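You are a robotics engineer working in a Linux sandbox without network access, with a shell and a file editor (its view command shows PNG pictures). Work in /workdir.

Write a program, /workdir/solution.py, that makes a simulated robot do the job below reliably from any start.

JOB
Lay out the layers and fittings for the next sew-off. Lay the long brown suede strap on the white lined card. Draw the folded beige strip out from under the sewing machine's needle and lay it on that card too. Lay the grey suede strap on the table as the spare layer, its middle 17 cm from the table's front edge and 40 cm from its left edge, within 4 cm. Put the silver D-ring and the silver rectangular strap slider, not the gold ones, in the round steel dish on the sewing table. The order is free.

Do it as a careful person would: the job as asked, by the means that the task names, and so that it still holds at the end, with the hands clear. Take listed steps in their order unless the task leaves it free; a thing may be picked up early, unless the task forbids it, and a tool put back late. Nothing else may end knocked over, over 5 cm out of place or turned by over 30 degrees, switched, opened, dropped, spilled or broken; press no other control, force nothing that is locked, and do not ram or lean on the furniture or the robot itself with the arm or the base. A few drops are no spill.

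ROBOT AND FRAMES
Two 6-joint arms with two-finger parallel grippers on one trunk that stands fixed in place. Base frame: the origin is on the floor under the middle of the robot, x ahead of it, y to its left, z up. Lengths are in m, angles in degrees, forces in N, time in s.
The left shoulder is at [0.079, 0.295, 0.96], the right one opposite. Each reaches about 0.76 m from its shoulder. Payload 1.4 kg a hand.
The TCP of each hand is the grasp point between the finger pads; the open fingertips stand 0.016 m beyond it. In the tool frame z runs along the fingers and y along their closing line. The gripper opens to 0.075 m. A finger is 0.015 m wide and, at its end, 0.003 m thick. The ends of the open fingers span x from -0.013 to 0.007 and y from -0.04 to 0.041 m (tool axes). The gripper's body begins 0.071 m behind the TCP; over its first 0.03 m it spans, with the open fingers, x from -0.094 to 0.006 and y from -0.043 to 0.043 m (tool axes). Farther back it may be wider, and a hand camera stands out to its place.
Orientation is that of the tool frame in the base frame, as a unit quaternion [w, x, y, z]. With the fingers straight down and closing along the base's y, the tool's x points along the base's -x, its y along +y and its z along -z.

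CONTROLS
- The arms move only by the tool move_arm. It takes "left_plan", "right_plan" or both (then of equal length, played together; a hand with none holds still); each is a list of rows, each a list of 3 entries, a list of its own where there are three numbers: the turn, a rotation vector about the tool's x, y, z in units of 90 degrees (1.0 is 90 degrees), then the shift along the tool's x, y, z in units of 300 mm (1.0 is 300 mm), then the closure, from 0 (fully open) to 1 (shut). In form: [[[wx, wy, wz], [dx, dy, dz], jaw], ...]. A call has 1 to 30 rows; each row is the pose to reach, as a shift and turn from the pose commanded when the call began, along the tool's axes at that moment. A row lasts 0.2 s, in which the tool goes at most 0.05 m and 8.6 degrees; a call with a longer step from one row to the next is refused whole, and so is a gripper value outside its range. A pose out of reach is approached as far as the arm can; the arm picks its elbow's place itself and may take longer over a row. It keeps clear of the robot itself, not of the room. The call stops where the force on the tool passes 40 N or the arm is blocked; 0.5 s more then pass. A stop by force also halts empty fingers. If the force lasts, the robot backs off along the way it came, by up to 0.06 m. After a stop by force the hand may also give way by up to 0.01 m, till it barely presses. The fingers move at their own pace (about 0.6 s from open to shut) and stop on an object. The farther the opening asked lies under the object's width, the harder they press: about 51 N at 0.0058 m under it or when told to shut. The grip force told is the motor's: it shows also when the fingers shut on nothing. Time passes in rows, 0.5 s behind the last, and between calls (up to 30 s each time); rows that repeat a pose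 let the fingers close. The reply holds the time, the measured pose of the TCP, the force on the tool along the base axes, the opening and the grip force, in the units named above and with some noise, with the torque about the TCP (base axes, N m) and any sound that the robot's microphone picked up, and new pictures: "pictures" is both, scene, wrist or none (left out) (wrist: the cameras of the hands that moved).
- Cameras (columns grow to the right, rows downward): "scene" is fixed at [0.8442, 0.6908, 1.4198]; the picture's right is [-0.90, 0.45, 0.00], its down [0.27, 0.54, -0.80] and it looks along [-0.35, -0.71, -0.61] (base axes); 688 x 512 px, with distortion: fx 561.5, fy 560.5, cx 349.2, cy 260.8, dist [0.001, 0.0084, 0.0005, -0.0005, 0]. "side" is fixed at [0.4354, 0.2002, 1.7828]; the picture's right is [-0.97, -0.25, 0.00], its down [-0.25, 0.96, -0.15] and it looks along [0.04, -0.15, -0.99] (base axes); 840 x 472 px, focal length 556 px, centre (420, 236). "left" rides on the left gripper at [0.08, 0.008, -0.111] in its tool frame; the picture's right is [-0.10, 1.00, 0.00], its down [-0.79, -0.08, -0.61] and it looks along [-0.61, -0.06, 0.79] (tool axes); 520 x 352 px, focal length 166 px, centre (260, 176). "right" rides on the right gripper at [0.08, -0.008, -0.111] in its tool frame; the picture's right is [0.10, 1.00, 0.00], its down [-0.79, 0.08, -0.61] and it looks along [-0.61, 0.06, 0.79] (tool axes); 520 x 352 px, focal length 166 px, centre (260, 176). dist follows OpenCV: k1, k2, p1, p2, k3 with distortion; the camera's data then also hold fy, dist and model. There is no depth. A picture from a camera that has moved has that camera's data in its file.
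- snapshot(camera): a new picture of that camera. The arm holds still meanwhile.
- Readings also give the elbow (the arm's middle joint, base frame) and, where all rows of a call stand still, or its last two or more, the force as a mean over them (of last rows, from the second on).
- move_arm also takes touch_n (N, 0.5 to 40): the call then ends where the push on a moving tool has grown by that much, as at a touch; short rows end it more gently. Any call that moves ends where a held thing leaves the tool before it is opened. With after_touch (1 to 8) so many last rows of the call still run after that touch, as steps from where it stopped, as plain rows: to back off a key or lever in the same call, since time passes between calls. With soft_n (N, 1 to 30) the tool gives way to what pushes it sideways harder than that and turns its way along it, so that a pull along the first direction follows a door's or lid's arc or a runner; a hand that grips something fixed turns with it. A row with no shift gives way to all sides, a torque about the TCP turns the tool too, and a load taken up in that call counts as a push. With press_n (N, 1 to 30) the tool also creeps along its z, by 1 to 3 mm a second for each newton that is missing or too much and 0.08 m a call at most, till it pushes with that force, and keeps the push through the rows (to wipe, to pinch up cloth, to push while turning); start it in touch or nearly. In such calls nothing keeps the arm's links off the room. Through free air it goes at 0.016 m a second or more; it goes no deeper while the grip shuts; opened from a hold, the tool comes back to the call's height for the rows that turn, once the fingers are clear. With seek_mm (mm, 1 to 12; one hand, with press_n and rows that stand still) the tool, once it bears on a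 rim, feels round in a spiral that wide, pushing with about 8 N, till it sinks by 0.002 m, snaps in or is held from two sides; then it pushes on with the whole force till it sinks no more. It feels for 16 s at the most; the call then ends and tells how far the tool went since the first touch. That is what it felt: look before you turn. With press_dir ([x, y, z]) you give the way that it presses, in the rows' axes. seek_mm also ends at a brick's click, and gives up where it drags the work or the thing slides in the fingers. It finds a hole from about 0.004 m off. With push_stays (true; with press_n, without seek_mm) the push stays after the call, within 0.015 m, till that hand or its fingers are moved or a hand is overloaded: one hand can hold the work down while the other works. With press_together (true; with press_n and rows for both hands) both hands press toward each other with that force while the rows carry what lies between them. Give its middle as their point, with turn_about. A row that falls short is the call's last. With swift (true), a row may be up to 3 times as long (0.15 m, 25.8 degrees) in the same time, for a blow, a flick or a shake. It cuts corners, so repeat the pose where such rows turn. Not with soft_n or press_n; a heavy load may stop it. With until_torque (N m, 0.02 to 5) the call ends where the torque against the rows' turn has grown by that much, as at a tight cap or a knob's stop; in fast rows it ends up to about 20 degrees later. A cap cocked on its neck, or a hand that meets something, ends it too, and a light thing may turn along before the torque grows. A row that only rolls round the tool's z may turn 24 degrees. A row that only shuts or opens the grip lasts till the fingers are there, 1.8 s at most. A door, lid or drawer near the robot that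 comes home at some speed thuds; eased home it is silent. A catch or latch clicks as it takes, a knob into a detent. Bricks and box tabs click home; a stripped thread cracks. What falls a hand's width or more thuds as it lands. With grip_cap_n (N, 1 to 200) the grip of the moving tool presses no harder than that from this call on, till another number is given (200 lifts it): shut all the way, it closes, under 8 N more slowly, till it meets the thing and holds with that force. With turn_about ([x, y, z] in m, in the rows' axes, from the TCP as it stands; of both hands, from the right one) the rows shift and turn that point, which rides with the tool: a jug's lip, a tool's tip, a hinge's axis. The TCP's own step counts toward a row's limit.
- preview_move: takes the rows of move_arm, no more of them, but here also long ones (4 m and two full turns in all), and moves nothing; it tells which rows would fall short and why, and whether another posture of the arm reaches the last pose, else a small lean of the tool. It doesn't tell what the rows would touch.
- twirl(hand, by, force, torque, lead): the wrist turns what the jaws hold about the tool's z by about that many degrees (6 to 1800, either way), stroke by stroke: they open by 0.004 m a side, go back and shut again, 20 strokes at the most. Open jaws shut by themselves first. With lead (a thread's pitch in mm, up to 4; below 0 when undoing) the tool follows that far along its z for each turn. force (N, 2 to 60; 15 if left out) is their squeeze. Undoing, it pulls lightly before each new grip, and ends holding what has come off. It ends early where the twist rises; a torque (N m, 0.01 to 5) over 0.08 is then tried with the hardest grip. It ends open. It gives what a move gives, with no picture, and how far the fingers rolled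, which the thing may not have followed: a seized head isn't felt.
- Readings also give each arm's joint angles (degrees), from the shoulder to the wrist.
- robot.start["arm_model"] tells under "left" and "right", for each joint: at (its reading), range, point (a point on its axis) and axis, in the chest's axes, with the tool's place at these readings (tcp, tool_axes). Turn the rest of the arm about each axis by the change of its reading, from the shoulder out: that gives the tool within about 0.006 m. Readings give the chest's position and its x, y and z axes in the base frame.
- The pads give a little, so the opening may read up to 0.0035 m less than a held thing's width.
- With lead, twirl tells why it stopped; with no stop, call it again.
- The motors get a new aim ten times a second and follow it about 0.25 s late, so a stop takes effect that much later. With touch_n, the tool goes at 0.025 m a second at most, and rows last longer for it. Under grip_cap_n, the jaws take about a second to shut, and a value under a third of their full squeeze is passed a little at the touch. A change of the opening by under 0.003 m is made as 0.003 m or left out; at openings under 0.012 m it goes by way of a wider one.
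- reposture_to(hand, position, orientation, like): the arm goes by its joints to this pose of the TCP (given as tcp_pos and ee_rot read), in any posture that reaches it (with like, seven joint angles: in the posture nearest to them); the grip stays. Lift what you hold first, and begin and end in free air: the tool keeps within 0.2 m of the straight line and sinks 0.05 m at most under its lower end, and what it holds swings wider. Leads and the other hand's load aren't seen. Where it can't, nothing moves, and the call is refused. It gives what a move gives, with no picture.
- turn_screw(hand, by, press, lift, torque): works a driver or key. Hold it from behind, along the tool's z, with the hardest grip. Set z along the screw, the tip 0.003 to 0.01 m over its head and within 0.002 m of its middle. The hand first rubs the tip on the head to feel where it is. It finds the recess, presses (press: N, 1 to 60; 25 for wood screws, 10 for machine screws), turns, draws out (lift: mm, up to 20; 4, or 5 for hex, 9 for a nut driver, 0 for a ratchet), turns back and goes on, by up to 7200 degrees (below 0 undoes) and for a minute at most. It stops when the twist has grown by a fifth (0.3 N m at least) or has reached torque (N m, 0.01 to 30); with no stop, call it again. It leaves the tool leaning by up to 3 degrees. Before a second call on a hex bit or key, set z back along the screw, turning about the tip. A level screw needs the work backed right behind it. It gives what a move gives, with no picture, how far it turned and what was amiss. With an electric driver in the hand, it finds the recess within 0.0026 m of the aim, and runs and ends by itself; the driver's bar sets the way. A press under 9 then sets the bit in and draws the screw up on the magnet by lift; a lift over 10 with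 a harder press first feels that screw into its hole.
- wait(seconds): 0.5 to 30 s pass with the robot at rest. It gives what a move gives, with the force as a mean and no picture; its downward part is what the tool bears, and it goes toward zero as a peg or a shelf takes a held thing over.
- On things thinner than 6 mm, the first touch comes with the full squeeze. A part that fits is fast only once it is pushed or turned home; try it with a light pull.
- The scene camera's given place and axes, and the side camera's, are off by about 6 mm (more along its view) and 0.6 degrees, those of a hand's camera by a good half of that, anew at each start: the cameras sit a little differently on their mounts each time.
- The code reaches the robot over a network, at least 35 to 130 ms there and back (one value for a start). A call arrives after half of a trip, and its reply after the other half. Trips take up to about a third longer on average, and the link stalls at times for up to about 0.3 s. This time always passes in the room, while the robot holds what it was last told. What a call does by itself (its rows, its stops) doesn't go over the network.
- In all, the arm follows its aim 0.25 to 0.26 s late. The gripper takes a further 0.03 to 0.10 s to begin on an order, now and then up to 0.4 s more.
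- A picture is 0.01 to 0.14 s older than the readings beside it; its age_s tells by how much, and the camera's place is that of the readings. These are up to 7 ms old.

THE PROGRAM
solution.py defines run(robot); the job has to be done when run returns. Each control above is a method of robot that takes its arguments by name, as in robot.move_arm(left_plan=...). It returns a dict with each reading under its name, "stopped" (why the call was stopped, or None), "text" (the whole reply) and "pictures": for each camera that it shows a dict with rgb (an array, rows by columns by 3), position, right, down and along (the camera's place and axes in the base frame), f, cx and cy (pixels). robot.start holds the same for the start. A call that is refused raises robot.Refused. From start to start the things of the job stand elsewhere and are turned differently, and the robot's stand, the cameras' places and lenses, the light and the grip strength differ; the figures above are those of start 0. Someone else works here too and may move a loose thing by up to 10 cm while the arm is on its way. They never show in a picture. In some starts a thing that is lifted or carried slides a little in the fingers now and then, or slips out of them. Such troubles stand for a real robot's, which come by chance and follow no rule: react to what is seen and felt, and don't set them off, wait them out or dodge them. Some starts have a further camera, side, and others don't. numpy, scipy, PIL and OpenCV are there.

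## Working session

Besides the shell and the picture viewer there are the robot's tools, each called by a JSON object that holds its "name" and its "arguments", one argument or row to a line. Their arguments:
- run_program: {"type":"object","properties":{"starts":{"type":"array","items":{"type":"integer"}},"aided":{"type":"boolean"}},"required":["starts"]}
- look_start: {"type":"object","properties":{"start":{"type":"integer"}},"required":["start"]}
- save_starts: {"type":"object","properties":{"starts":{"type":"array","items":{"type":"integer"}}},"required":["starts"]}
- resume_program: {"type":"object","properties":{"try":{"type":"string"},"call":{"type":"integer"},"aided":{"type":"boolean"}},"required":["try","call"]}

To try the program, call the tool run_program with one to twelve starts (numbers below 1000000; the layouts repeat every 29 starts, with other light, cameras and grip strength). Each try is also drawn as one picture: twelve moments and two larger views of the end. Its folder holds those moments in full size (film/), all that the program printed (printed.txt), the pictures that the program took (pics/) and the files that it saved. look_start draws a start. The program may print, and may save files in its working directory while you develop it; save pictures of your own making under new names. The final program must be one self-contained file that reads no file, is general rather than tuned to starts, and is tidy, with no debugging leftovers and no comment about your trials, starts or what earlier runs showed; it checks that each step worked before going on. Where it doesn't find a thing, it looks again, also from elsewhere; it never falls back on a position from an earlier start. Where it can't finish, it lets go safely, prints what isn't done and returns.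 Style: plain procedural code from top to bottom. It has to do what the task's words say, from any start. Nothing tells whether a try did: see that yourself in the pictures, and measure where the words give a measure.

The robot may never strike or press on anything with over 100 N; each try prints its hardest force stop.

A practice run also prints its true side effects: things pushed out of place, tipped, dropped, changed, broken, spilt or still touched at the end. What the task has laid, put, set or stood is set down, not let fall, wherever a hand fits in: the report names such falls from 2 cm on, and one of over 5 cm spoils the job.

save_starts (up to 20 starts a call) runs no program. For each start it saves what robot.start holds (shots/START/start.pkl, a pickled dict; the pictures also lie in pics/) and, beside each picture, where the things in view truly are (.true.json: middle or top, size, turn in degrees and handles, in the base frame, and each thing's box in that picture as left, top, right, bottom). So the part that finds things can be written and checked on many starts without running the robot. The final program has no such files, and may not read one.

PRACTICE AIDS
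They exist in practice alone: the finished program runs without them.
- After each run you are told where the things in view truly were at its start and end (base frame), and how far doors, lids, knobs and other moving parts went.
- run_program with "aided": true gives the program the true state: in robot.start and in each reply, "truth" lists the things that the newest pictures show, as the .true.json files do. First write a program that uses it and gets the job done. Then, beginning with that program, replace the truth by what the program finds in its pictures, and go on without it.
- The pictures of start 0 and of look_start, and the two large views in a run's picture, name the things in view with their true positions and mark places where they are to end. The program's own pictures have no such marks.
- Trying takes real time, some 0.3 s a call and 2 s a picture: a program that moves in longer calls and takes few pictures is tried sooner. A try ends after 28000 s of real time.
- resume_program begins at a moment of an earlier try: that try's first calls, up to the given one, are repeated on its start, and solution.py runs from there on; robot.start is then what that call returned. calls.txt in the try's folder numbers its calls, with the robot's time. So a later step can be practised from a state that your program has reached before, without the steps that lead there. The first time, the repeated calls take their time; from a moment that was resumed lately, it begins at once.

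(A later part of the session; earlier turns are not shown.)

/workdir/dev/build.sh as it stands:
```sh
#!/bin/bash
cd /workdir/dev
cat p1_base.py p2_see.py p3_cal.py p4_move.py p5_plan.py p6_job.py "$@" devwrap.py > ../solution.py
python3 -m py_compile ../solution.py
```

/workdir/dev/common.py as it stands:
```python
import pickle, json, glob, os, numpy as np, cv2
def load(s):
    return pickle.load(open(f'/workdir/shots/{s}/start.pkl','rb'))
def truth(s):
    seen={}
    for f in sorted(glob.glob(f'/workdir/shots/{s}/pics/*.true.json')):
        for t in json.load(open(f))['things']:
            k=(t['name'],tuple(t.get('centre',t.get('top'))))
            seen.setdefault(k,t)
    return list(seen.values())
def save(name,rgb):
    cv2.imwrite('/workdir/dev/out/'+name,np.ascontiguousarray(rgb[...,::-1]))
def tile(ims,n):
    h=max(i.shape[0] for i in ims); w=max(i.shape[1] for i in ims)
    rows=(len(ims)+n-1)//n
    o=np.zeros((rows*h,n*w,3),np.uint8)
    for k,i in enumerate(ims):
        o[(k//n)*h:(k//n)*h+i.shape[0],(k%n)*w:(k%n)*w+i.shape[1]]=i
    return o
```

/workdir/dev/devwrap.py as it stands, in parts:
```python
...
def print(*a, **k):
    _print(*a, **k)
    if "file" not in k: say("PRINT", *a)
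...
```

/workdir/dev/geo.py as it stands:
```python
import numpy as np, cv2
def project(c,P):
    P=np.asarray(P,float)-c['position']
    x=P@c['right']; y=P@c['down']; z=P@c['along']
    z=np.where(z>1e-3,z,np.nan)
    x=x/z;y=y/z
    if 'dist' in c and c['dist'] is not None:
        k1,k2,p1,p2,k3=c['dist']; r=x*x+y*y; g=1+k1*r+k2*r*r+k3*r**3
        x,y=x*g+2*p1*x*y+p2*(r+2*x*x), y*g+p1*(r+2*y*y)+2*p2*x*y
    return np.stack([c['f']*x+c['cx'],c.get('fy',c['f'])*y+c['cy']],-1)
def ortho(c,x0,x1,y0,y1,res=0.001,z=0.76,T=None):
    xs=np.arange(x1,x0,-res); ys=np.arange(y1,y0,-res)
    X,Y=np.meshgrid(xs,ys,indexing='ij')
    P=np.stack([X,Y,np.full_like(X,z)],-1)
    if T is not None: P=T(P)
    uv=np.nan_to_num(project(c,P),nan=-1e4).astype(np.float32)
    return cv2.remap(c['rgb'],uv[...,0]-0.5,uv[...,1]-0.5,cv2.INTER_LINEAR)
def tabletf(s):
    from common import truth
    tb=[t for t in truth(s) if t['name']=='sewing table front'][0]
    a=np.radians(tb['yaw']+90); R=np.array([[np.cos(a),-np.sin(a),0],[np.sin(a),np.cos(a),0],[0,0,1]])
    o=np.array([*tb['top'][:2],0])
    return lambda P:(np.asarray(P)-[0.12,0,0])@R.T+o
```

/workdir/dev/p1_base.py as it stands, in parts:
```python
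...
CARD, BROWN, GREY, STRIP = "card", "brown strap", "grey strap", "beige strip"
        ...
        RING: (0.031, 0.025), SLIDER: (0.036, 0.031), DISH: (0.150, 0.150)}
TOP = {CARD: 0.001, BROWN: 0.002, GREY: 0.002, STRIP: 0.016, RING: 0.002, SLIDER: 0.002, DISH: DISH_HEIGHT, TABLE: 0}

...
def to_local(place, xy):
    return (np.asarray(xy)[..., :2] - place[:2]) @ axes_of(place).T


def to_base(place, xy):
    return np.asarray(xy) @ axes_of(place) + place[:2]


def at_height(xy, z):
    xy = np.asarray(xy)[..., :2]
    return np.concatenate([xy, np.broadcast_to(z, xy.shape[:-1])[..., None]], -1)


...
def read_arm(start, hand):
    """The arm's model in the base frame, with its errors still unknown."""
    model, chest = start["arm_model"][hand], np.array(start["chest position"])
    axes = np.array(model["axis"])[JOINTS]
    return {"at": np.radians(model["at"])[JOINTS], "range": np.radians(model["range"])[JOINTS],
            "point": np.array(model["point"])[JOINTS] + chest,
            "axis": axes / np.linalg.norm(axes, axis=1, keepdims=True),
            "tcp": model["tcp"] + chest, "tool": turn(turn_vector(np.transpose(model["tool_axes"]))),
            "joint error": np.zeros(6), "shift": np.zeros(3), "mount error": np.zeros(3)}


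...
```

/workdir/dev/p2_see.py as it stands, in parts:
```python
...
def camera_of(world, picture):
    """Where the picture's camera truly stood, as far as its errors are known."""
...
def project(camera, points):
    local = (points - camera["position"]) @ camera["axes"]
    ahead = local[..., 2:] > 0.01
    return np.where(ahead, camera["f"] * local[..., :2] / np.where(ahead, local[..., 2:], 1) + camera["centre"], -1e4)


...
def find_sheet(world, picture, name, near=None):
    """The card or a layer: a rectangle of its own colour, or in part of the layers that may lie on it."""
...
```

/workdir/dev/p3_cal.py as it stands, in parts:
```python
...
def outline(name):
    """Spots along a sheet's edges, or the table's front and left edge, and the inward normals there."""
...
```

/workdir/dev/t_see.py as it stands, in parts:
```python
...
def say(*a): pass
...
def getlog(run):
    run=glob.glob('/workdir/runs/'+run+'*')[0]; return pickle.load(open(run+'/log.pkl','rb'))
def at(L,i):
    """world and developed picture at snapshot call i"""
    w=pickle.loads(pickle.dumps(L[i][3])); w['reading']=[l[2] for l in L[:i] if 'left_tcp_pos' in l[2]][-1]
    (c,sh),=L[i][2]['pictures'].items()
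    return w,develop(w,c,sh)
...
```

```bash
cd /workdir; cat dev/p5_plan.py dev/p6_job.py dev/devwrap.py
```

```text
# ---------------------------------------------------------------- choosing how to pinch and where to lay

def things_besides(world, name):
    return [other for other in SIZE if other != name and other in world]


def free_room(world, name, middles, yaw):
    """How far a thing would lie from other things and from the table's edge, with its middle at each spot."""
    grid = np.stack(np.meshgrid(np.linspace(-0.5, 0.5, 9), [-0.5, 0, 0.5]), -1).reshape(-1, 1, 2)
    points = middles + to_base(np.array([0, 0, yaw]), grid * SIZE[name])
    distances = [footprint_distance(world, other, points) for other in things_besides(world, name)]
    return np.min([inside_table(world[TABLE], points), *distances], (0, 1))


def goal_of(world, name):
    """Where a thing is to lie: its place, the height there, and how much its direction matters."""
    table = world[TABLE]
    if name in FITTINGS:
        place = np.append(world[DISH][:2] + (0.022 if name == RING else -0.022) * axes_of(table)[1], 0)
        return {"place": place, "z": TABLE_Z + DISH_FLOOR, "aligned": 0}
    if name == GREY:
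        shifts = np.transpose(grid_of(*[np.arange(-3, 4) * 0.006] * 2))
        middles = to_base(table, SPARE_SPOT + shifts)
        merits = np.minimum(free_room(world, GREY, middles, table[2]), 0.012) - 0.5 * np.linalg.norm(shifts, axis=1)
        return {"place": np.append(middles[merits.argmax()], table[2]), "z": TABLE_Z, "aligned": 1}
    side = np.copysign(1, to_local(world[CARD], world[BROWN])[1]) if BROWN in world else 1
    place = np.append(to_base(world[CARD], (0, side * (0.013 if name == BROWN else -0.015))), world[CARD][2])
    return {"place": place, "z": TABLE_Z + TOP[CARD], "aligned": 4}


def choice(choices, costs):
    return {key: values[costs.argmin()] for key, values in dict(choices, cost=costs).items()}


def pinch_choices(world, hand, name):
    """Ways to pinch a thing that lies on the table: a fitting by its sides, a layer across its width."""
    place, fitting = world[name], name in FITTINGS
    if fitting:
        turns, skews, offsets, tilts = grid_of(np.arange(4) * 90 * DEG, np.arange(-30, 31, 15) * DEG, [0.0], TILTS)
    else:
        turns, skews, offsets, tilts = grid_of([0, np.pi], np.arange(-15, 16, 15) * DEG, np.arange(-2, 3) * 0.02, TILTS)
    tools = hand_axes(place[2] + turns + skews, tilts)
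    tips = at_height(to_base(place, np.c_[offsets, 0 * offsets]), TABLE_Z)
    widths = np.abs(np.c_[np.sin(turns + skews), np.cos(turns + skews)]) @ (SIZE[name] if fitting else (0.015, SIZE[name][1]))
    gaps = np.minimum(widths + 0.022, FULL_GAP)
    costs = pose_costs(world, hand, tips, tools, gaps.mean()) + 2.5 * np.abs(skews) + 20 * np.abs(offsets) + 2 * (tilts - 5 * DEG) ** 2
    swept = tips[:, :2] + (np.linspace(-0.5, 0.5, 9)[:, None] * (gaps + 0.006))[..., None] * tools[:, :2, 1]
    costs += 100 * np.maximum(0.008 - inside_table(world[TABLE], swept).min(0), 0)
    for other in things_besides(world, name):
        if other != DISH:
            costs += np.clip(0.016 - footprint_distance(world, other, swept).min(0), 0, 0.02) * (60 if other == CARD else 150)
    return {"cost": costs, "tip": tips, "tool": tools, "tilt": tilts, "gap": gaps, "offset": offsets * np.cos(turns), "sag": 0 * gaps}


def draw_path(world, tips, headings, tilts):
    """Poses for pinching the strip's end on the machine's bed and drawing it out toward the table's front."""
    back = np.append(-axes_of(world[MACHINE])[0], 0)
    return [(tips + drawn * back + lifted * UP, hand_axes(headings, tilts - righted * DEG))
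            for drawn, lifted, righted in ((0, 0, 0), (0.035, 0.018, 0), (0.075, 0.02, 3), (0.15, 0.03, 14))]


def draw_choices(world, hand):
    """Ways to pinch the strip's end, with the fingers nearly level so that the hand clears the machine's head."""
    skews, tilts, depths = grid_of(np.arange(-40, 41, 5) * DEG, np.arange(54, 71, 2) * DEG, [0.013, 0.016, 0.019])
    tips, headings = at_height(to_base(world["strip end"], np.c_[depths, 0 * depths]), BED_Z + 0.005), world[MACHINE][2] + skews
    poses = draw_path(world, tips, headings, tilts)
    costs = 2.5 * np.abs(skews) + 50 * (0.019 - depths) + 2 * np.abs(tilts - 62 * DEG) + pose_costs(world, hand, *poses[0], 0.062)
    costs += 0.3 * sum(pose_costs(world, hand, *pose, 0.01) for pose in poses[1:])
    return {"cost": costs, "tip": tips, "tool": poses[0][1], "tilt": tilts, "heading": headings, "gap": 0.062 + 0 * tilts,
            "offset": depths + 0.003 - SIZE[STRIP][0] / 2, "sag": 0.018 + 0 * tilts}


def lay_choices(world, hand, goal, offset=0.0, sag=0.0):
    """Ways to lay a thing that is held so far ahead of its middle and hangs so far below the fingertips."""
    turns, tilts, leans = grid_of(np.arange(0, 360, 15) * DEG, TILTS, np.array([-12, 0, 12]) * DEG)
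    headings = goal["place"][2] + turns
    tools = hand_axes(headings, tilts, leans)
    tips = at_height(goal["place"][:2] + offset * np.c_[np.cos(headings), np.sin(headings)], goal["z"] + sag)
    costs = pose_costs(world, hand, tips, tools, 0.03) + 4 * np.abs(leans) + goal["aligned"] * np.abs(np.sin(turns))
    return {"cost": costs, "tip": tips, "tool": tools, "tilt": tilts, "heading": headings}


def plan_lay(world, hand, goal, pinch):
    """The best way to lay what this pinch holds, keeping it as level as it lay."""
    lays = lay_choices(world, hand, goal, pinch["offset"], pinch["sag"])
    swings = np.linalg.norm(turn_vector(lays["tool"] @ pose_of(world, hand)[1].T), axis=1)
    return choice(lays, lays["cost"] + 3 * np.abs(lays["tilt"] - pinch["tilt"]) + 0.1 * swings)


def plan_pinch(world, name, hands=HANDS):
    """The best hand and pinch; one that can't go on to the thing's goal is taken only for want of another."""
    plans = []
    for hand in hands:
        drawn = name == STRIP and STRIP not in world
        pinches = draw_choices(world, hand) if drawn else pinch_choices(world, hand, name)
        lays = lay_choices(world, hand, goal_of(world, name), np.median(pinches["offset"]), pinches["sag"][0])
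        onward = np.minimum((lays["cost"] + 3 * np.abs(lays["tilt"] - pinches["tilt"][:, None])).min(1), 8)
        plans.append(dict(choice(pinches, pinches["cost"] + onward), hand=hand))
    pinch = min(plans, key=lambda plan: plan["cost"] + 0.2 * world["parked"][plan["hand"]])
    say("pinch", name, pinch["hand"], "cost %.1f tilt %d offset %.3f" % (pinch["cost"], pinch["tilt"] / DEG, pinch["offset"]), pinch.get("heading"))
    if not np.isfinite(pinch["cost"]):
        raise RuntimeError("no hand can get at the %s" % name)
    return pinch


def plan_stopover(world, hand, name, pinch):
    """A way to lay a held thing on a free spot of the table, as near to both arms as can be."""
    middles = to_base(world[TABLE], np.transpose(grid_of(np.arange(0.06, 0.21, 0.02), np.arange(-1.3, -0.1, 0.03))))
    middles = middles[free_room(world, name, middles, world[TABLE][2]) > 0.025]
    far = np.max([np.linalg.norm(middles - arm["point"][0, :2], axis=1) for arm in world["arms"].values()], 0)
    for middle in middles[far.argsort()[::3]]:
        lay = plan_lay(world, hand, {"place": np.append(middle, world[TABLE][2]), "z": TABLE_Z, "aligned": 4}, pinch)
        if lay["cost"] < 3:
            return lay
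    raise RuntimeError("there is no free spot for the %s" % name)


# ---------------------------------------------------------------- keeping track of the things

def find(world, picture, name, near=None):
    """The thing's place and score in this picture, or None if it doesn't show clearly."""
    if name in FITTINGS:
        found = find_fittings(world, picture, near).get(name)
    else:
        found = find_dish(world, picture, near) if name == DISH else find_sheet(world, picture, name, near)
    say("  find", picture["name"], name, found and (found["place"].round(3), round(found["score"], 2))) if near is not None else 0
    return found if found and found["score"] > LEAST_SCORE[name] else None


def update(world, picture, name, near=None):
    """Note where a thing shows near a spot or its last place; tells whether it showed."""
    near = world.get(name) if near is None else near
    found = picture and near is not None and find(world, picture, name, near)
    if found:
        world[name] = found["place"]
    return bool(found)


def by_dish(world, name, spot):
    return name in FITTINGS and DISH in world and footprint_distance(world, DISH, spot) < 0.05


def shows_in_dish(world, picture, name):
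    """Whether this picture shows the fitting in the dish; notes its place if so."""
    found = update(world, picture, DISH) and find_in_dish(world, picture, name)
    say("  in dish", name, found and (found["place"].round(3), round(found["score"], 2)))
    if found and found["score"] > LEAST_SCORE_IN_DISH:
        world[name] = found["place"]
        return True
    return False


def look_at(world, spot, distance, heading, tilt=0.0, hands=HANDS):
    """A picture of a spot by the hand that gets there best, or None if none does."""
    plans = {hand: plan_look(world, hand, spot, distance, world[TABLE][2] + heading * DEG, tilt * DEG) for hand in hands}
    hand = min(plans, key=lambda key: plans[key][0] + 0.7 * world["parked"][key])
    cost, tip, tool = plans[hand]
    if not np.isfinite(cost) or not attempt(travel, world, hand, tip, tool):
        return None
    set_gap(world, hand, FULL_GAP)
    return take_picture(world, hand)


def look_for(world, name):
    """Look for a thing from three sides where it was last, then all along the table's front; forget it if it isn't there."""
    spots = list(to_base(world[TABLE], [(0.17, -along) for along in np.arange(0.1, 1.4, 0.17)]))
    if name in world:
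        spots = [world[name][:2]] * 3 + sorted(spots, key=lambda spot: np.linalg.norm(spot - world[name][:2]))
    for count, spot in enumerate(spots):
        picture = look_at(world, at_height(spot, TABLE_Z), 0.22 if name in FITTINGS else 0.28, (0, 50, -50)[count % 3])
        if update(world, picture, name, spot) or by_dish(world, name, spot) and shows_in_dish(world, picture, name):
            return
    world.pop(name, None)
    raise RuntimeError("the %s can't be found" % name)


def look_for_strip_end(world):
    """Find the strip's near end from two sides; until it is moved, it also tells where the machine stands."""
    spots = [world["strip end"]] if "strip end" in world else []
    spots += list(to_base(world[TABLE], [(0.35, -along) for along in np.arange(0.3, 1.2, 0.2)]))
    for spot in spots:
        pictures = [look_at(world, at_height(spot, BED_Z), 0.27, heading, 20) for heading in (-15, 15)]
        pictures = [picture for picture in pictures if picture]
        found = pictures and find_strip_end(world, pictures, spot[:2])
        say("strip end", found and (found["place"], found["score"], to_local(world[TABLE], found["place"])))
        if found and found["score"] > LEAST_SCORE[MACHINE]:
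            world["strip end"] = found["place"]
            if not world["strip moved"]:
                world[MACHINE] = found["place"]
            return
    raise RuntimeError("the %s can't be found on the machine" % STRIP)


def survey(world):
    """Find the table, look over its front half with both hands, calibrate, and find the things."""
    shots = world["reading"]["pictures"]
    for names in (["scene"], shots, shots):
        pictures = [develop(world, name, shots[name]) for name in names]
        world[TABLE] = find_table(world, pictures)
    note_best(world, [picture for picture in pictures if picture["name"] not in HANDS], DISH)
    for hand, inward in zip(HANDS, (-1, 1)):
        foot = to_local(world[TABLE], world["arms"][hand]["point"][0])
        for back, across, distance, heading, tilt in SURVEY:
            spot = at_height(to_base(world[TABLE], (back, foot[1] + inward * across)), TABLE_Z)
            pictures.append(look_at(world, spot, distance, heading * inward, tilt, [hand]))
    attempt(park, world, "right")
    pictures += [take_picture(world, name) for name in shots if name not in HANDS]
    pictures = [picture for picture in pictures if picture]
    calibrate(world, pictures)
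    for name in (DISH, RING, SLIDER):
        note_best(world, pictures, name)
    world["offcuts"] = find_offcuts(world, pictures)
    found = find_strip_end(world, pictures)
    say("strip end", found["place"], found["score"], to_local(world[TABLE], found["place"]), {name: world[name].round(3) for name in SIZE if name in world})
    if found["score"] > LEAST_SCORE[MACHINE]:
        world[MACHINE] = world["strip end"] = found["place"]


def note_best(world, pictures, name):
    """Note the place at which most of these pictures show a thing, from the one that shows it best."""
    finds = [found for found in (find(world, picture, name) for picture in pictures) if found]

    def support(found):
        return found["score"] + sum(other["score"] - 0.5 for other in finds if np.linalg.norm(other["place"][:2] - found["place"][:2]) < 0.015)

    if finds:
        world[name] = max(finds, key=support)["place"]


def is_in_place(world, name):
    """Whether a thing, where it was last seen, lies as the job asks."""
    if name not in world or DESTINATION[name] not in world:
        return False
    local = to_local(world[DESTINATION[name]], world[name])
    if name == GREY:
        return np.linalg.norm(local - SPARE_SPOT) < 0.03
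    return np.linalg.norm(local / (DISH_RADIUS - 0.015 if name in FITTINGS else (0.042, 0.034))) < 1


def inspect(world, names):
    """See where these things, which lay together when last seen, are now."""
    names = [name for name in names if name in world]
    picture = names and look_at(world, at_height(world[names[0]], TABLE_Z), 0.22, 0)
    for name in names:
        if not (by_dish(world, name, world[name]) and shows_in_dish(world, picture, name) or update(world, picture, name)):
            attempt(look_for, world, name)


# ---------------------------------------------------------------- moving the things

def grip(world, name, pinch):
    """Come down round the thing, shut the fingers and check that they hold it."""
    hand = pinch["hand"]
    slide(world, hand, pinch["tip"] + 0.014 * UP, pinch["tool"], 0.012)
    settle(world, hand, pinch["tip"] + 0.014 * UP, pinch["tool"], 0.004)
    if touch_down(world, hand, pinch["tip"], pinch["tool"], 0.009) > 0.01:
        raise RuntimeError("the fingers met something beside the %s" % name)
    set_gap(world, hand, 0)
    say("gap", gap_of(world, hand), world["reading"][hand + "_finger_force"], (pose_of(world, hand)[0] - pinch["tip"]).round(4))
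    if not holds(world, hand):
        raise RuntimeError("the fingers missed the %s" % name)
    ahead = np.append(pinch["tool"][[1, 0], 1] * [1, -1], 0) @ pinch["tool"]
    radius = 0.006 if name in FITTINGS else 0.015
    spread = np.linspace(-1, 1, 7) * (SIZE[name][0] / 2 - radius) - pinch["offset"]
    world["load"] = [np.append(TIP + along * ahead + (radius - pinch["sag"]) * UP @ pinch["tool"], radius) for along in spread]
    world["pinch"] = pinch


def holds(world, hand):
    return world["jaw"][hand] == 1 and gap_of(world, hand) > 0.001


def pick_up(world, name):
    """Bring a hand over the thing and look, till it lies where the pinch is planned; pinch and lift it."""
    for _ in range(5):
        pinch, planned = plan_pinch(world, name), world[name]
        hand = pinch["hand"]
        travel(world, hand, pinch["tip"] + 0.055 * UP, pinch["tool"], within=0.008)
        set_gap(world, hand, FULL_GAP)
        picture = take_picture(world, hand)
        for other in FITTINGS:
            if other != name and other in world and footprint_distance(world, other, planned) < 0.08 and not is_in_place(world, other):
                update(world, picture, other)
        if not update(world, picture, name):
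            look_for(world, name)
        if is_in_place(world, name):
            return
        if np.linalg.norm(world[name][:2] - planned[:2]) < 0.015:
            pinch = plan_pinch(world, name, [hand])
            travel(world, hand, pinch["tip"] + 0.04 * UP, pinch["tool"], 0.04)
            set_gap(world, hand, pinch["gap"])
            grip(world, name, pinch)
            return slide(world, hand, pinch["tip"] + 0.028 * UP, pinch["tool"])
    raise RuntimeError("the %s doesn't stay put" % name)


def draw_out(world):
    """Pinch the strip's near end and draw it out from under the needle."""
    look_for_strip_end(world)
    pinch = plan_pinch(world, STRIP)
    hand, poses = pinch["hand"], draw_path(world, pinch["tip"], pinch["heading"], pinch["tilt"])
    travel(world, hand, *poses[2], 0.09, 0.006)
    set_gap(world, hand, pinch["gap"])
    world["strip moved"] = True
    grip(world, STRIP, pinch)
    for pose in poses[1:]:
        slide(world, hand, *pose, 0.008)


def check_destination(world, name, cameras):
    """Look whether the dish or the card is still where it was, with these cameras till one shows it."""
    if name != GREY:
        any(update(world, take_picture(world, camera), DESTINATION[name]) for camera in cameras)


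def hover(world, name, lay):
    """Carry the held thing low, but clear of the other layers, to just above where it is to be laid."""
    height = 0.045 if name in FITTINGS else 0.03
    travel(world, world["pinch"]["hand"], lay["tip"] + height * UP, lay["tool"], 0.03 + world["pinch"]["sag"], 0.008)


def carry(world, name):
    """Carry the held thing to its goal, or to a free spot if this hand can't get there; gives the way to lay it."""
    pinch, fixed = world["pinch"], list(world["camera errors"])[::-1]
    check_destination(world, name, fixed)
    for _ in range(4):
        goal = goal_of(world, name)
        lay = plan_lay(world, pinch["hand"], goal, pinch)
        say("lay cost %.1f tilt %d heading %d" % (lay["cost"], lay["tilt"] / DEG, lay["heading"] / DEG))
        if not np.isfinite(lay["cost"]):
            break
        hover(world, name, lay)
        check_destination(world, name, [pinch["hand"]] + fixed)
        if np.linalg.norm(goal_of(world, name)["place"][:2] - goal["place"][:2]) < 0.006:
            return lay
    return carry_aside(world, name)


def carry_aside(world, name):
    lay = plan_stopover(world, world["pinch"]["hand"], name, world["pinch"])
    hover(world, name, lay)
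    return lay


def set_down(world, name, lay):
    """Lower the held thing till it rests, and let go with the fingertips just clear, so that they drag nothing along."""
    hand, hanging = world["pinch"]["hand"], world["pinch"]["sag"] > 0
    touch_down(world, hand, lay["tip"], lay["tool"], 0.002 if hanging else 0.005)
    ease_up(world, hand, lay["tool"], 0.003 if hanging or name in FITTINGS else 0.007 + 0.03 * abs(lay["tool"][2, 1]))
    if not holds(world, hand):
        raise RuntimeError("the %s slipped out of the fingers" % name)
    say("release", gap_of(world, hand), (pose_of(world, hand)[0] - lay["tip"]).round(4))
    set_gap(world, hand, gap_of(world, hand) + 0.014 if name in FITTINGS else SIZE[name][1] + 0.01)
    note_dropped(world, name)
    back_off(world, hand, 0.07)


def note_dropped(world, name):
    """The held thing has left the hand; note where to look for it."""
    tip, tool = pose_of(world, world["pinch"]["hand"])
    heading = np.arctan2(-tool[0, 1], tool[1, 1])
    if name == STRIP and STRIP not in world and to_local(world[MACHINE], tip)[0] > -0.07:
        world["strip end"] = np.append(tip[:2], world[MACHINE][2])
    else:
        world[name] = np.append(to_base(np.append(tip[:2], heading), (-world["pinch"]["offset"], 0)), heading)
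    world["load"] = []


def transfer(world, name):
    """Move one thing to its goal, unless it turns out to lie there."""
    for needed in (DESTINATION[name], name):
        if needed not in world and needed != STRIP:
            look_for(world, needed)
    if is_in_place(world, name):
        return
    if name in world:
        pick_up(world, name)
    else:
        draw_out(world)
    if world["load"]:
        set_down(world, name, carry(world, name))


def put_aside(world, name):
    set_down(world, name, carry_aside(world, name))


def recover(world, name):
    """After a mishap, put down what is still held, or note where it fell, and draw the hand clear."""
    hand = world["pinch"]["hand"] if world["load"] else None
    if hand and holds(world, hand):
        attempt(put_aside, world, name)
    if world["load"] and holds(world, hand):
        tip, tool = pose_of(world, hand)
        attempt(set_down, world, name, {"tip": at_height(tip, TABLE_Z), "tool": tool})
    if world["load"]:
        note_dropped(world, name)
    for hand in HANDS:
        if not world["parked"][hand]:
            attempt(back_off, world, hand, 0.06)


def attempt(action, world, *arguments):
    """Do a step; tells whether it went without a mishap."""
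    try:
        action(world, *arguments)
    except (RuntimeError, world["robot"].Refused) as mishap:
        print("Mishap: %s." % mishap)
        return False
    return True


def lay_out(world):
    """Move each thing till it is seen in its place; then look all over once more, and mend what isn't right."""
    tries = dict.fromkeys(DESTINATION, 0)
    for _ in range(3):
        for name in DESTINATION:
            while not is_in_place(world, name) and tries[name] < 6:
                tries[name] += 1
                say("=====", name)
                if not attempt(transfer, world, name):
                    recover(world, name)
                inspect(world, [name, CARD] if DESTINATION[name] == CARD else [name])
        say("===== final")
        for names in ([STRIP, BROWN, CARD], [GREY], FITTINGS):
            inspect(world, names)
        if all(is_in_place(world, name) for name in DESTINATION):
            return


def run(robot):
    start = robot.start
    world = {"robot": robot, "reading": start, "arms": {hand: read_arm(start, hand) for hand in HANDS},
             "camera errors": {name: np.zeros(6) for name in start["pictures"] if name not in HANDS},
             "jaw": dict.fromkeys(HANDS, 0.0), "parked": dict.fromkeys(HANDS, False), "load": [], "strip moved": False}
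    world["command"] = {hand: read_pose(world, hand) for hand in HANDS}
    DEV["world"] = world
    if attempt(survey, world):
        attempt(lay_out, world)
    for hand in HANDS:
        if not world["parked"][hand]:
            attempt(park, world, hand)
    missing = [name for name in DESTINATION if not is_in_place(world, name)]
    print("Not done: %s." % ", ".join(missing) if missing else "All is laid out.")


# ======== development only
import pickle, time, traceback
DEV = {"log": [], "t0": time.time()}
np.set_printoptions(suppress=True, linewidth=200, precision=4)
def say(*a):
    print(len(DEV["log"]), *a, file=open("say.txt", "a"))
class _Spy:
    def __init__(self, robot):
        self._r = robot; self.start = robot.start; self.Refused = robot.Refused
        DEV["log"].append(("start", {}, robot.start, None))
    def __getattr__(self, name):
        def call(**k):
            r = getattr(self._r, name)(**k)
            w = DEV.get("world", {})
            snap = pickle.loads(pickle.dumps({a: b for a, b in w.items() if a not in ("robot", "reading", "pictures")})) if name == "snapshot" or r.get("stopped") else None
            DEV["log"].append((name, k, r, snap))
            if r.get("stopped") and "as much as was asked" not in r["stopped"]: say("STOP", r["stopped"][:200])
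            return r
        return call
_run = run
_print = print
def print(*a, **k):
    _print(*a, **k)
    if "file" not in k: say("PRINT", *a)
def run(robot):
    try:
        _run(_Spy(robot))
    except Exception:
        say(traceback.format_exc()); _print(traceback.format_exc()[-400:])
    finally:
        say("cpu", round(time.process_time()), "real", round(time.time() - DEV["t0"]))
        pickle.dump(DEV["log"], open("log.pkl", "wb"))
```

```bash
cd /workdir; cat dev/t_see.py dev/rep.py dev/ed.py dev/pics.py dev/ov.py; ls runs
```

```text
import sys,time
sys.path.insert(0,'/workdir/dev')
from common import *
from geo import tabletf
for _f in ('p1_base.py','p2_see.py','p3_cal.py','p4_move.py','p5_plan.py','p6_job.py'): exec(compile(open('/workdir/dev/'+_f).read(),_f,'exec'))
def say(*a): pass
def mkworld(d,s=None):
    w={'reading':d,'arms':{h:read_arm(d,h) for h in HANDS},'camera errors':{'scene':np.zeros(6),'side':np.zeros(6)}}
    if s is not None:
        T=tabletf(s); o=T([-0.01,0.76,0]); v=T([1,0,0])-T([0,0,0]); w['table']=np.array([o[0],o[1],np.arctan2(v[1],v[0])])
    return w
def places(s):
    T=tabletf(s); o={}
    for t in truth(s):
        n={'job card':CARD,'D-ring':RING,'strap slider':SLIDER,'fittings dish':DISH}.get(t['name'])
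        if n: o[n]=np.array([*t['centre'][:2],t['yaw']*DEG])
        if t['name']=='suede strap':
            c=np.array(t['own_corners']); v=c[2]-c[1]
            o[BROWN if np.linalg.norm(T([0.16,0.36,0.76])-t['centre'])<0.03 else GREY]=np.array([*t['centre'][:2],np.arctan2(v[1],v[0])])
    return o
if __name__=='__main__':
  for s in range(int(sys.argv[1]),int(sys.argv[2])):
    d=load(s); w=mkworld(d,s); tr=places(s)
    for cam in sys.argv[3:]:
        t0=time.time(); p=develop(w,cam,d['pictures'][cam])
        f={n:find_sheet(w,p,n) for n in (CARD,BROWN,GREY)}; f[DISH]=find_dish(w,p); f.update(find_fittings(w,p))
        out=[]
        for n in (CARD,BROWN,GREY,DISH,RING,SLIDER):
            if n not in f: out.append('   --------   '); continue
            e=f[n]['place']-tr[n]; dd=np.linalg.norm(e[:2])*1000
            out.append('%.2f%s%3d/%3d'%(f[n]['score'],'!!' if dd>45 else '  ',dd,0 if n==DISH else wrap(e[2],2*np.pi if n==RING else np.pi)/DEG))
        print('%2d %5s'%(s,cam),' |'.join(out),'%.1f'%(time.time()-t0))
def getlog(run):
    run=glob.glob('/workdir/runs/'+run+'*')[0]; return pickle.load(open(run+'/log.pkl','rb'))
def at(L,i):
    """world and developed picture at snapshot call i"""
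    w=pickle.loads(pickle.dumps(L[i][3])); w['reading']=[l[2] for l in L[:i] if 'left_tcp_pos' in l[2]][-1]
    (c,sh),=L[i][2]['pictures'].items()
    return w,develop(w,c,sh)
def showview(v):
    c=v['colours']; return (np.clip(np.stack([c[...,0]*0.7+0.6,c[...,1]*2+0.4,c[...,2]*3+0.4],-1),0,1)*255*v['seen'][...,None]).astype(np.uint8)
def showev(e,k=1):
    return np.repeat((np.clip(e*k,-1,1)*127+128).astype(np.uint8)[...,None],3,-1)
# short report of a batch: python3 rep.py 011
import sys,glob,re
for run in sorted(glob.glob('/workdir/runs/'+sys.argv[1]+'*')):
    T=open(run+'/say.txt').read().replace('array','').replace('np.float64','')
    print('##',run[14:],re.findall(r'miss (\S+)',T),'touch z',[round(float(x.split()[2])*1000) for x in re.findall(r'touch \[(.*?)\]',T)],'rel',[round(float(x.split()[2])*1000) for x in re.findall(r'release \S+ \[(.*?)\]',T)],'gap',[round(float(x)*1000,1) for x in re.findall(r' gap (\S+)',T)])
    for l in T.split('\n'):
        if re.search('SHORT|STOP|Mishap|detour|Error|Not done',l): print('   ',re.sub(' +',' ',l)[:170])
import re
def sub(f,a,b):
    s=open(f).read(); assert s.count(a)==1,(f,a,s.count(a)); open(f,'w').write(s.replace(a,b))
def subfn(f,name,new):
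    s=open(f).read(); m=re.search(r'^def %s\(.*?(?=^def |^# -----|\Z)'%name,s,re.S|re.M); assert m,name
    open(f,'w').write(s[:m.start()]+(new.strip('\n')+'\n\n\n' if new else '')+s[m.end():])
import sys; sys.path.insert(0,'/workdir/dev')
from common import *
run=glob.glob('/workdir/runs/'+sys.argv[1]+'*')[0]; L=pickle.load(open(run+'/log.pkl','rb'))
lo,hi=int(sys.argv[2]),int(sys.argv[3]); ims=[]
for i,l in enumerate(L):
    if l[0]=='snapshot' and lo<=i<=hi:
        for c,p in l[2]['pictures'].items():
            im=cv2.resize(np.clip(p['rgb']*1.25,0,255).astype(np.uint8),(520,352),interpolation=cv2.INTER_AREA)
            if len(sys.argv)>4: im=im[:250,100:420].copy()
            cv2.putText(im,'%d %s'%(i,c),(5,18),0,0.6,(255,255,255),2); ims.append(im)
save('a.png',tile(ims,5 if len(sys.argv)>4 else 3))
from t_see import *
def overlay(run,idx,k=1.5):
    L=getlog(run); s=int(run.split('start')[1]); tr=places(s%29); tw=mkworld(load(s%29),s%29); ims=[]
    for i in idx:
        w,p=at(L,i); cam=camera_of(w,p); im=cv2.resize(np.clip(L[i][2]['pictures'][p['name']]['rgb']*1.3,0,255).astype(np.uint8),None,fx=k,fy=k,interpolation=cv2.INTER_CUBIC)
        for n in (CARD,BROWN,GREY,RING,SLIDER,TABLE):
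            pl=tw[TABLE] if n==TABLE else tr[n]; sp=outline(n)[0]
            for x,y in project(cam,at_height(to_base(pl,sp),0.761)):
                if x>-100: cv2.circle(im,(int((x+.5)*k),int((y+.5)*k)),1,(255,0,255),-1)
        cv2.putText(im,str(i),(5,18),0,0.6,(255,255,255),2); ims.append(im[:400])
    return ims
if __name__=='__main__': save('a.png',tile(overlay(sys.argv[1],[int(x) for x in sys.argv[2:]]),2))
003_start0
004_start1
004_start10
004_start3
005_start0
006_start3
007_start9
008_start29
008_start32
009_start33
009_start35
009_start36
009_start39
009_start46
010_start46
```

```bash
cd /workdir; grep -n "strip\|=====" runs/010_start46/say.txt | sed 's/array//g' | cut -c1-200 | tail -30; ls runs/010_start46; cat dev/t_strip.py | head -40
```

```text
calls.txt
film
film.png
log.pkl
pics
printed.txt
say.txt
solution.py
from t_see import *
ims=[]
for run in sys.argv[1:]:
    L=getlog(run); W=[l[3] for l in L if l[3]][-1]; ps=[]
    for i in [i for i in range(26) if L[i][0]=='snapshot']:
        w,p=at(L,i); ps.append(p)
    m=np.r_[to_base(W[TABLE],[0.356,-0.66]),W[TABLE][2]]
    for sel in (ps,[p for p in ps if p['name'] in HANDS]):
        f=find_strip_end(W,sel); sc=f['maps'][2].copy(); r,c=np.unravel_index(sc.argmax(),sc.shape); cv2.circle(sc,(int(c),int(r)),25,0,-1)
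        print(run,(to_local(m,f['place'])*1000).round(),round(f['score'],2),round(sc.max(),2))
    ims.append((np.stack(f['maps'],-1)*[255,120,500]).clip(0,255).astype(np.uint8))
save('a.png',tile(ims,6))
```

```bash
cd /workdir; cat runs/010_start46/say.txt | sed 's/array//g' | cut -c1-200 | tail -30; for r in runs/009*; do echo $r; grep -n "find.*strip" $r/say.txt | sed 's/array//g' | cut -c1-200; done
```

```text
69 cpu 3 real 129
runs/009_start33
70:198   find right beige strip (([0.61 , 0.053, 1.232]), 0.51)
73:200   find right beige strip (([0.608, 0.049, 1.285]), 0.55)
runs/009_start35
65:200   find right beige strip (([0.521, 0.114, 2.801]), 0.65)
68:202   find right beige strip (([0.505, 0.126, 2.539]), 0.59)
runs/009_start36
100:227   find left beige strip (([0.213, 0.305, 1.389]), 0.84)
103:229   find left beige strip (([0.21 , 0.305, 1.362]), 0.76)
runs/009_start39
64:191   find right beige strip (([0.471, 0.054, 0.265]), 0.57)
67:193   find right beige strip (([0.475, 0.056, 0.291]), 0.47)
runs/009_start46
147:315   find right beige strip (([0.632, 0.017, 2.797]), 0.63)
151:318   find left beige strip (([0.604, 0.034, 2.797]), 0.48)
153:321   find left beige strip (([0.64 , 0.017, 2.64 ]), 0.57)
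155:324   find left beige strip (([0.608, 0.036, 2.771]), 0.39)
157:326   find left beige strip (([0.628, 0.015, 2.535]), 0.6)
159:328   find left beige strip (([0.6  , 0.036, 2.719]), 0.58)
161:331   find left beige strip (([0.6  , 0.034, 2.797]), 0.74)
164:333   find left beige strip (([0.592, 0.038, 2.823]), 0.78)
171:340   find right beige strip (([0.602, 0.028, 2.719]), 0.61)
178:348   find right beige strip (([0.628, 0.027, 2.928]), 0.63)
```

```bash
cd /workdir/dev; cat > t_strip2.py <<'EOF'
from t_see import *
ims=[]
run=sys.argv[1]; L=getlog(run)
for i in map(int,sys.argv[2:]):
    i-=1
    while L[i][0]!='snapshot': i-=1
    w,p=at(L,i)
    near=w.get(STRIP)
    f=find_sheet(w,p,STRIP,near); cam=camera_of(w,p)
    im=np.clip(L[i][2]['pictures'][p['name']]['rgb']*1.3,0,255).astype(np.uint8)
    c=project(cam,at_height(w[CARD],0.761)).astype(int); k=3
    im=cv2.resize(im,None,fx=k,fy=k,interpolation=cv2.INTER_CUBIC)
    for pl,n,z,col in ((w[CARD],CARD,0.761,(0,0,255)),(f['place'],STRIP,0.776,(255,0,255))):
        for x,y in project(cam,at_height(to_base(pl,outline(n)[0]),z)): cv2.circle(im,(int((x+.5)*k),int((y+.5)*k)),1,col,-1)
    im=np.pad(im,((200,200),(200,200),(0,0)))[c[1]*k:c[1]*k+400,c[0]*k:c[0]*k+400].copy()
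    d=cam['position']-at_height(f['place'],0.76)
    print(i,p['name'],f['place'].round(3),round(f['score'],2),'card local',(to_local(w[CARD],f['place'])*1000).round(),'cam',d.round(2))
    cv2.putText(im,str(i),(5,18),0,0.6,(255,255,255),2); ims.append(im)
save('a.png',tile(ims,4))
EOF
python3 t_strip2.py 009_start46 315 318 321 324 326 328 331 333 340 348
```

```text
314 right [0.617 0.023 2.797] 0.63 card local [-28.  -3.] cam [-0.22  0.    0.12]
317 left [0.624 0.026 2.797] 0.48 card local [-31. -10.] cam [-0.12  0.05  0.11]
320 left [0.626 0.025 2.64 ] 0.57 card local [-34. -10.] cam [-0.15  0.06  0.13]
323 left [0.625 0.029 2.771] 0.39 card local [-30. -12.] cam [-0.11  0.07  0.11]
325 left [0.627 0.016 2.535] 0.6 card local [-40.  -4.] cam [-0.14  0.08  0.12]
327 left [0.609 0.032 2.719] 0.58 card local [-16.  -4.] cam [-0.09  0.07  0.11]
330 left [0.608 0.031 2.797] 0.74 card local [-16.  -3.] cam [-0.17  0.02  0.15]
332 left [0.611 0.031 2.823] 0.78 card local [-18.  -5.] cam [-0.18  0.01  0.15]
339 right [0.606 0.025 2.719] 0.61 card local [-19.   2.] cam [-0.2   0.    0.12]
347 right [0.619 0.029 2.928] 0.63 card local [-25.  -9.] cam [-0.2  -0.01  0.12]
```

View /workdir/dev/out/a.png

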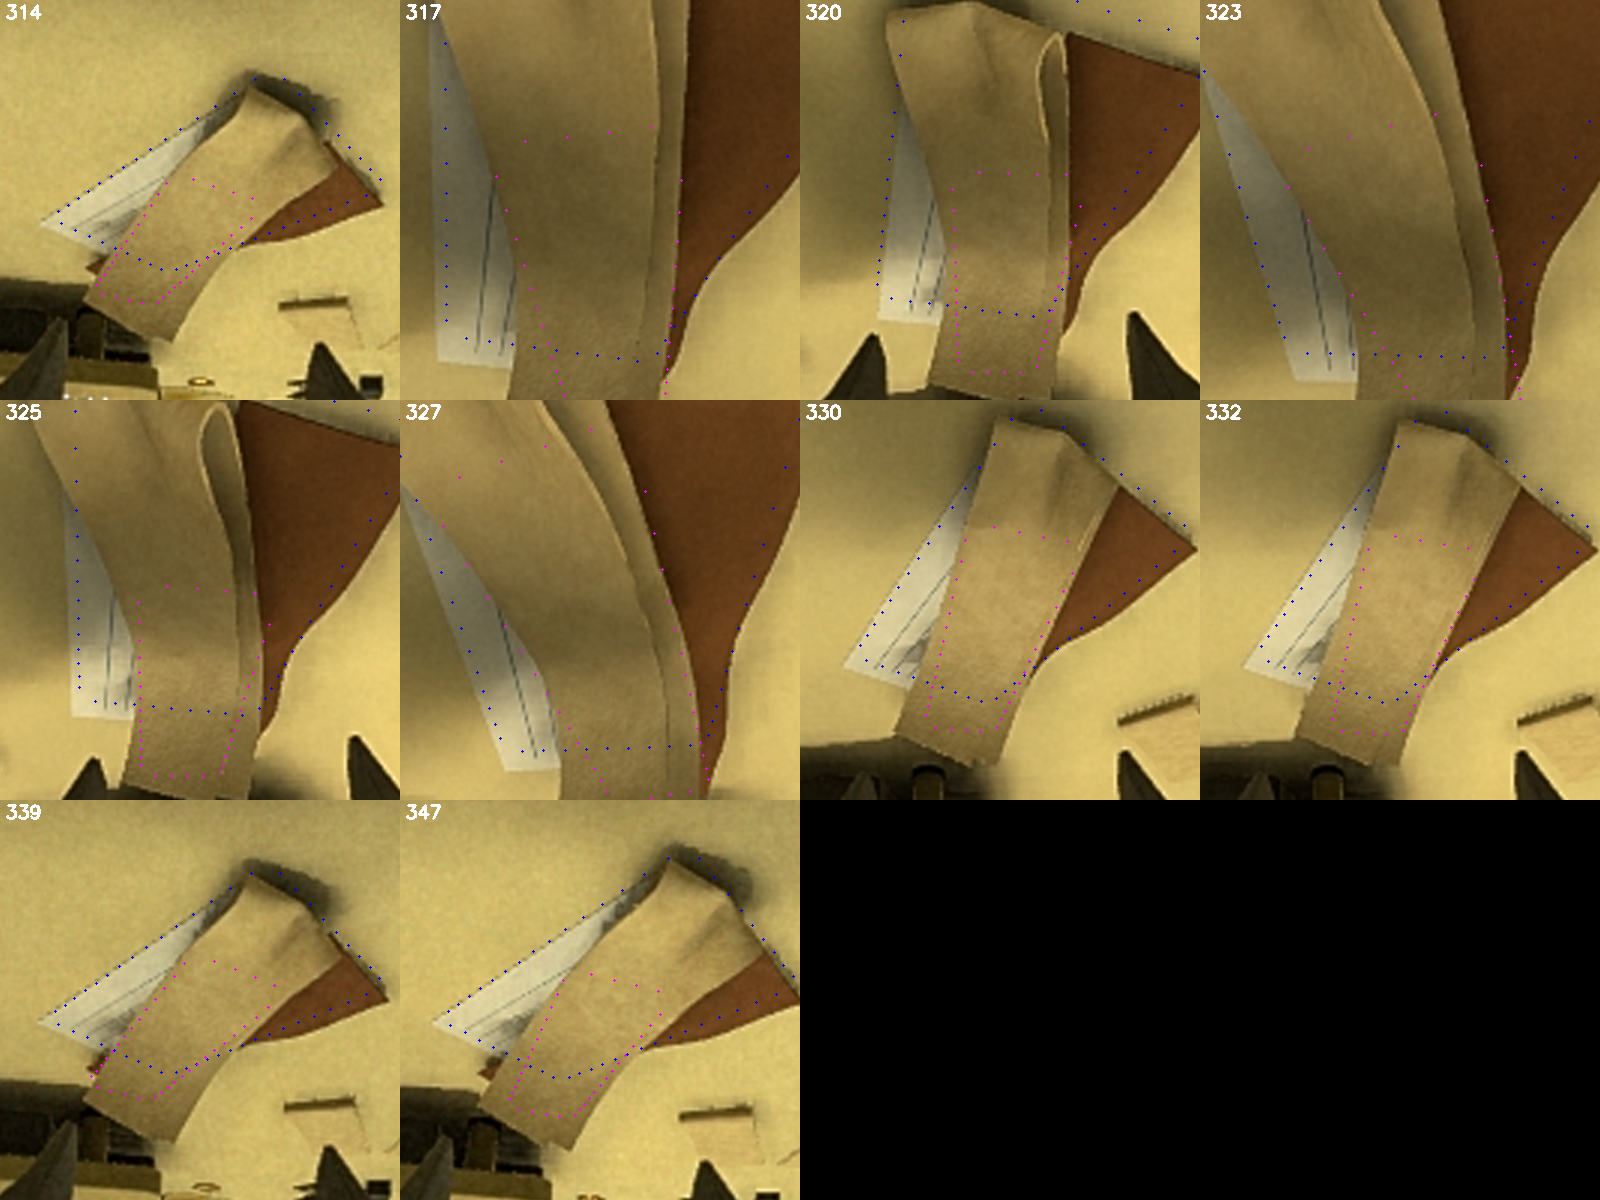

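```bash
cd /workdir/dev; cat > t_strip3.py <<'EOF'
from t_see import *
import re
for run in sys.argv[1:]:
    L=getlog(run); T=open(glob.glob('/workdir/runs/'+run+'*')[0]+'/say.txt').read()
    for i in map(int,re.findall(r'(\d+)   find \w+ beige',T)):
        i-=1
        while L[i][0]!='snapshot': i-=1
        w,p=at(L,i); near=w.get(STRIP); out=[]
        for z in (0.016,0.022,0.026):
            TOP[STRIP]=z
            f=find_sheet(w,p,STRIP,near)
            out.append('%s %.2f'%((to_local(w[CARD],f['place'])*1000).round(),f['score']))
        print(run,i,' | '.join(out),'prior',(to_local(w[CARD],near)*1000).round(),(camera_of(w,p)['position']-at_height(near,0.76)).round(2))
EOF
python3 t_strip3.py 009_start33 009_start35 009_start36 009_start39 009_start46 008_start29
```

```text
009_start33 197 [ 5. -3.] 0.51 | [9. 8.] 0.56 | [13. 15.] 0.59 prior [ 0. 13.] [-0.19 -0.01  0.12]
009_start33 199 [ 5. -2.] 0.55 | [8. 7.] 0.59 | [11. 12.] 0.60 prior [ 2. -0.] [-0.19 -0.01  0.13]
009_start35 199 [3. 0.] 0.65 | [9. 5.] 0.61 | [13.  7.] 0.58 prior [-1. 14.] [-0.15 -0.01  0.15]
009_start35 201 [ 9. -3.] 0.59 | [14.  5.] 0.59 | [18.  8.] 0.57 prior [-2. -1.] [-0.15 -0.05  0.14]
009_start36 226 [ 1. 30.] 0.89 | [ 0. 30.] 0.88 | [-0. 30.] 0.86 prior [ -7. -24.] [-0.05 -0.04  0.21]
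009_start36 228 [32.  2.] 0.76 | [32.  2.] 0.75 | [32.  3.] 0.74 prior [32. -5.] [-0.02 -0.01  0.22]
009_start39 190 [18. -9.] 0.57 | [ 11. -10.] 0.57 | [  9. -10.] 0.55 prior [  1. -13.] [-0.13 -0.01  0.18]
009_start39 192 [27. -8.] 0.47 | [23. -8.] 0.42 | [20. -7.] 0.39 prior [20. -9.] [-0.13 -0.01  0.18]
009_start46 314 [-28.  -3.] 0.63 | [-18.   4.] 0.68 | [-11.   8.] 0.71 prior [-0. 10.] [-0.19 -0.01  0.12]
009_start46 317 [-31. -10.] 0.48 | [-26.  -5.] 0.55 | [-21.  -3.] 0.55 prior [-43.  -8.] [-0.13  0.06  0.11]
009_start46 320 [-34. -10.] 0.57 | [-26.  -7.] 0.58 | [-20.  -5.] 0.59 prior [-11.  -2.] [-0.12  0.05  0.13]
009_start46 323 [-30. -12.] 0.39 | [-27. -11.] 0.46 | [-23.  -9.] 0.46 prior [-49. -13.] [-0.12  0.08  0.11]
009_start46 325 [-40.  -4.] 0.60 | [-31.  -3.] 0.58 | [-22.  -1.] 0.57 prior [-13.  -6.] [-0.12  0.06  0.12]
009_start46 327 [-16.  -4.] 0.58 | [-9. -2.] 0.62 | [-5. -2.] 0.61 prior [-41.  -4.] [-0.11  0.09  0.11]
009_start46 330 [-16.  -3.] 0.74 | [-10.   4.] 0.77 | [-6.  5.] 0.80 prior [-7. -1.] [-0.16  0.01  0.15]
009_start46 332 [-18.  -5.] 0.78 | [-12.   0.] 0.76 | [-7.  5.] 0.81 prior [-8.  1.] [-0.16  0.01  0.15]
009_start46 339 [-19.   2.] 0.61 | [-10.   8.] 0.67 | [-5. 12.] 0.70 prior [0. 3.] [-0.19 -0.01  0.12]
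009_start46 347 [-25.  -9.] 0.63 | [-14.  -0.] 0.70 | [-7.  7.] 0.75 prior [-14.   4.] [-0.19 -0.01  0.12]
008_start29 148 [ 11. -14.] 0.74 | [  2. -14.] 0.68 | [ -3. -16.] 0.61 prior [  4. -12.] [-0.18 -0.01  0.12]
008_start29 150 [  7. -13.] 0.83 | [  0. -15.] 0.82 | [ -5. -16.] 0.80 prior [  4. -12.] [-0.19 -0.05  0.18]
008_start29 152 [  3. -14.] 0.74 | [ -2. -20.] 0.71 | [ -6. -24.] 0.71 prior [  4. -12.] [-0.13 -0.15  0.18]
008_start29 155 [  1. -16.] 0.63 | [ -2. -12.] 0.62 | [-4. -8.] 0.59 prior [  4. -12.] [-0.1   0.14  0.23]
008_start29 157 [-24. -16.] 0.91 | [-30. -18.] 0.89 | [-34. -18.] 0.86 prior [  4. -12.] [-0.23 -0.06  0.22]
008_start29 159 [ -4. -14.] 0.77 | [ -7. -14.] 0.74 | [ -9. -14.] 0.73 prior [  4. -12.] [-0.15 -0.    0.25]
008_start29 161 [ 45. -17.] 0.05 | [ 38. -19.] 0.04 | [ 20. -25.] 0.04 prior [  4. -12.] [-0.18 -0.08  0.2 ]
008_start29 163 [-2. -6.] 0.58 | [-7.  0.] 0.56 | [-9.  4.] 0.52 prior [  4. -12.] [-0.19  0.27  0.25]
008_start29 166 [114.   9.] 0.22 | [106.  -2.] 0.22 | [102. -12.] 0.20 prior [  4. -12.] [-0.14 -0.51  0.25]
008_start29 169 [-5.  2.] 0.42 | [-9. 14.] 0.40 | [-15.  25.] 0.37 prior [  4. -12.] [-0.18  0.49  0.25]
008_start29 172 [ 85. -28.] 0.24 | [ 78. -44.] 0.23 | [ 73. -53.] 0.22 prior [  4. -12.] [-0.19 -0.59  0.25]
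008_start29 174 [-119. -209.] 0.00 | [ -97. -206.] 0.00 | [ -91. -210.] 0.00 prior [  4. -12.] [-0.22 -0.73  0.22]
008_start29 195 [-19.  -9.] 0.77 | [-21.  -5.] 0.68 | [-26.  -5.] 0.69 prior [  4. -12.] [-0.19  0.1   0.25]
008_start29 197 [ -3. -12.] 0.82 | [ -7. -12.] 0.78 | [-11. -12.] 0.77 prior [  1. -10.] [-0.17  0.01  0.23]
008_start29 199 [-10. -14.] 0.79 | [-14. -16.] 0.76 | [-18. -16.] 0.73 prior [  1. -10.] [-0.16 -0.05  0.23]
008_start29 201 [  0. -12.] 0.59 | [-3. -8.] 0.56 | [-4. -6.] 0.56 prior [  1. -10.] [-0.1   0.14  0.22]
008_start29 203 [-30. -15.] 0.92 | [-35. -18.] 0.90 | [-39. -20.] 0.87 prior [  1. -10.] [-0.23 -0.07  0.22]
008_start29 205 [ -8. -12.] 0.82 | [-11. -12.] 0.81 | [-13. -12.] 0.80 prior [  1. -10.] [-0.15 -0.    0.24]
008_start29 207 [ 41. -15.] 0.09 | [ 33. -17.] 0.09 | [ 29. -18.] 0.08 prior [  1. -10.] [-0.19 -0.08  0.2 ]
008_start29 209 [-5. -6.] 0.62 | [-10.   2.] 0.59 | [-13.   6.] 0.58 prior [  1. -10.] [-0.19  0.27  0.25]
008_start29 212 [-140. -191.] 0.19 | [-137. -199.] 0.16 | [-136. -203.] 0.15 prior [  1. -10.] [-0.14 -0.51  0.25]
008_start29 215 [-15.   5.] 0.42 | [-19.  17.] 0.43 | [-22.  25.] 0.42 prior [  1. -10.] [-0.18  0.49  0.25]
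008_start29 218 [ 87. -23.] 0.23 | [ 85. -33.] 0.24 | [ 80. -43.] 0.23 prior [  1. -10.] [-0.19 -0.59  0.25]
008_start29 220 [ -64. -212.] 0.00 | [-102. -207.] 0.00 | [ -82. -202.] 0.00 prior [  1. -10.] [-0.22 -0.73  0.22]
```

```bash
cd /workdir/dev; sed -i 's/STRIP: 0.016, RING/STRIP: 0.022, RING/' p1_base.py; ./build.sh
```

```text
(no output)
```

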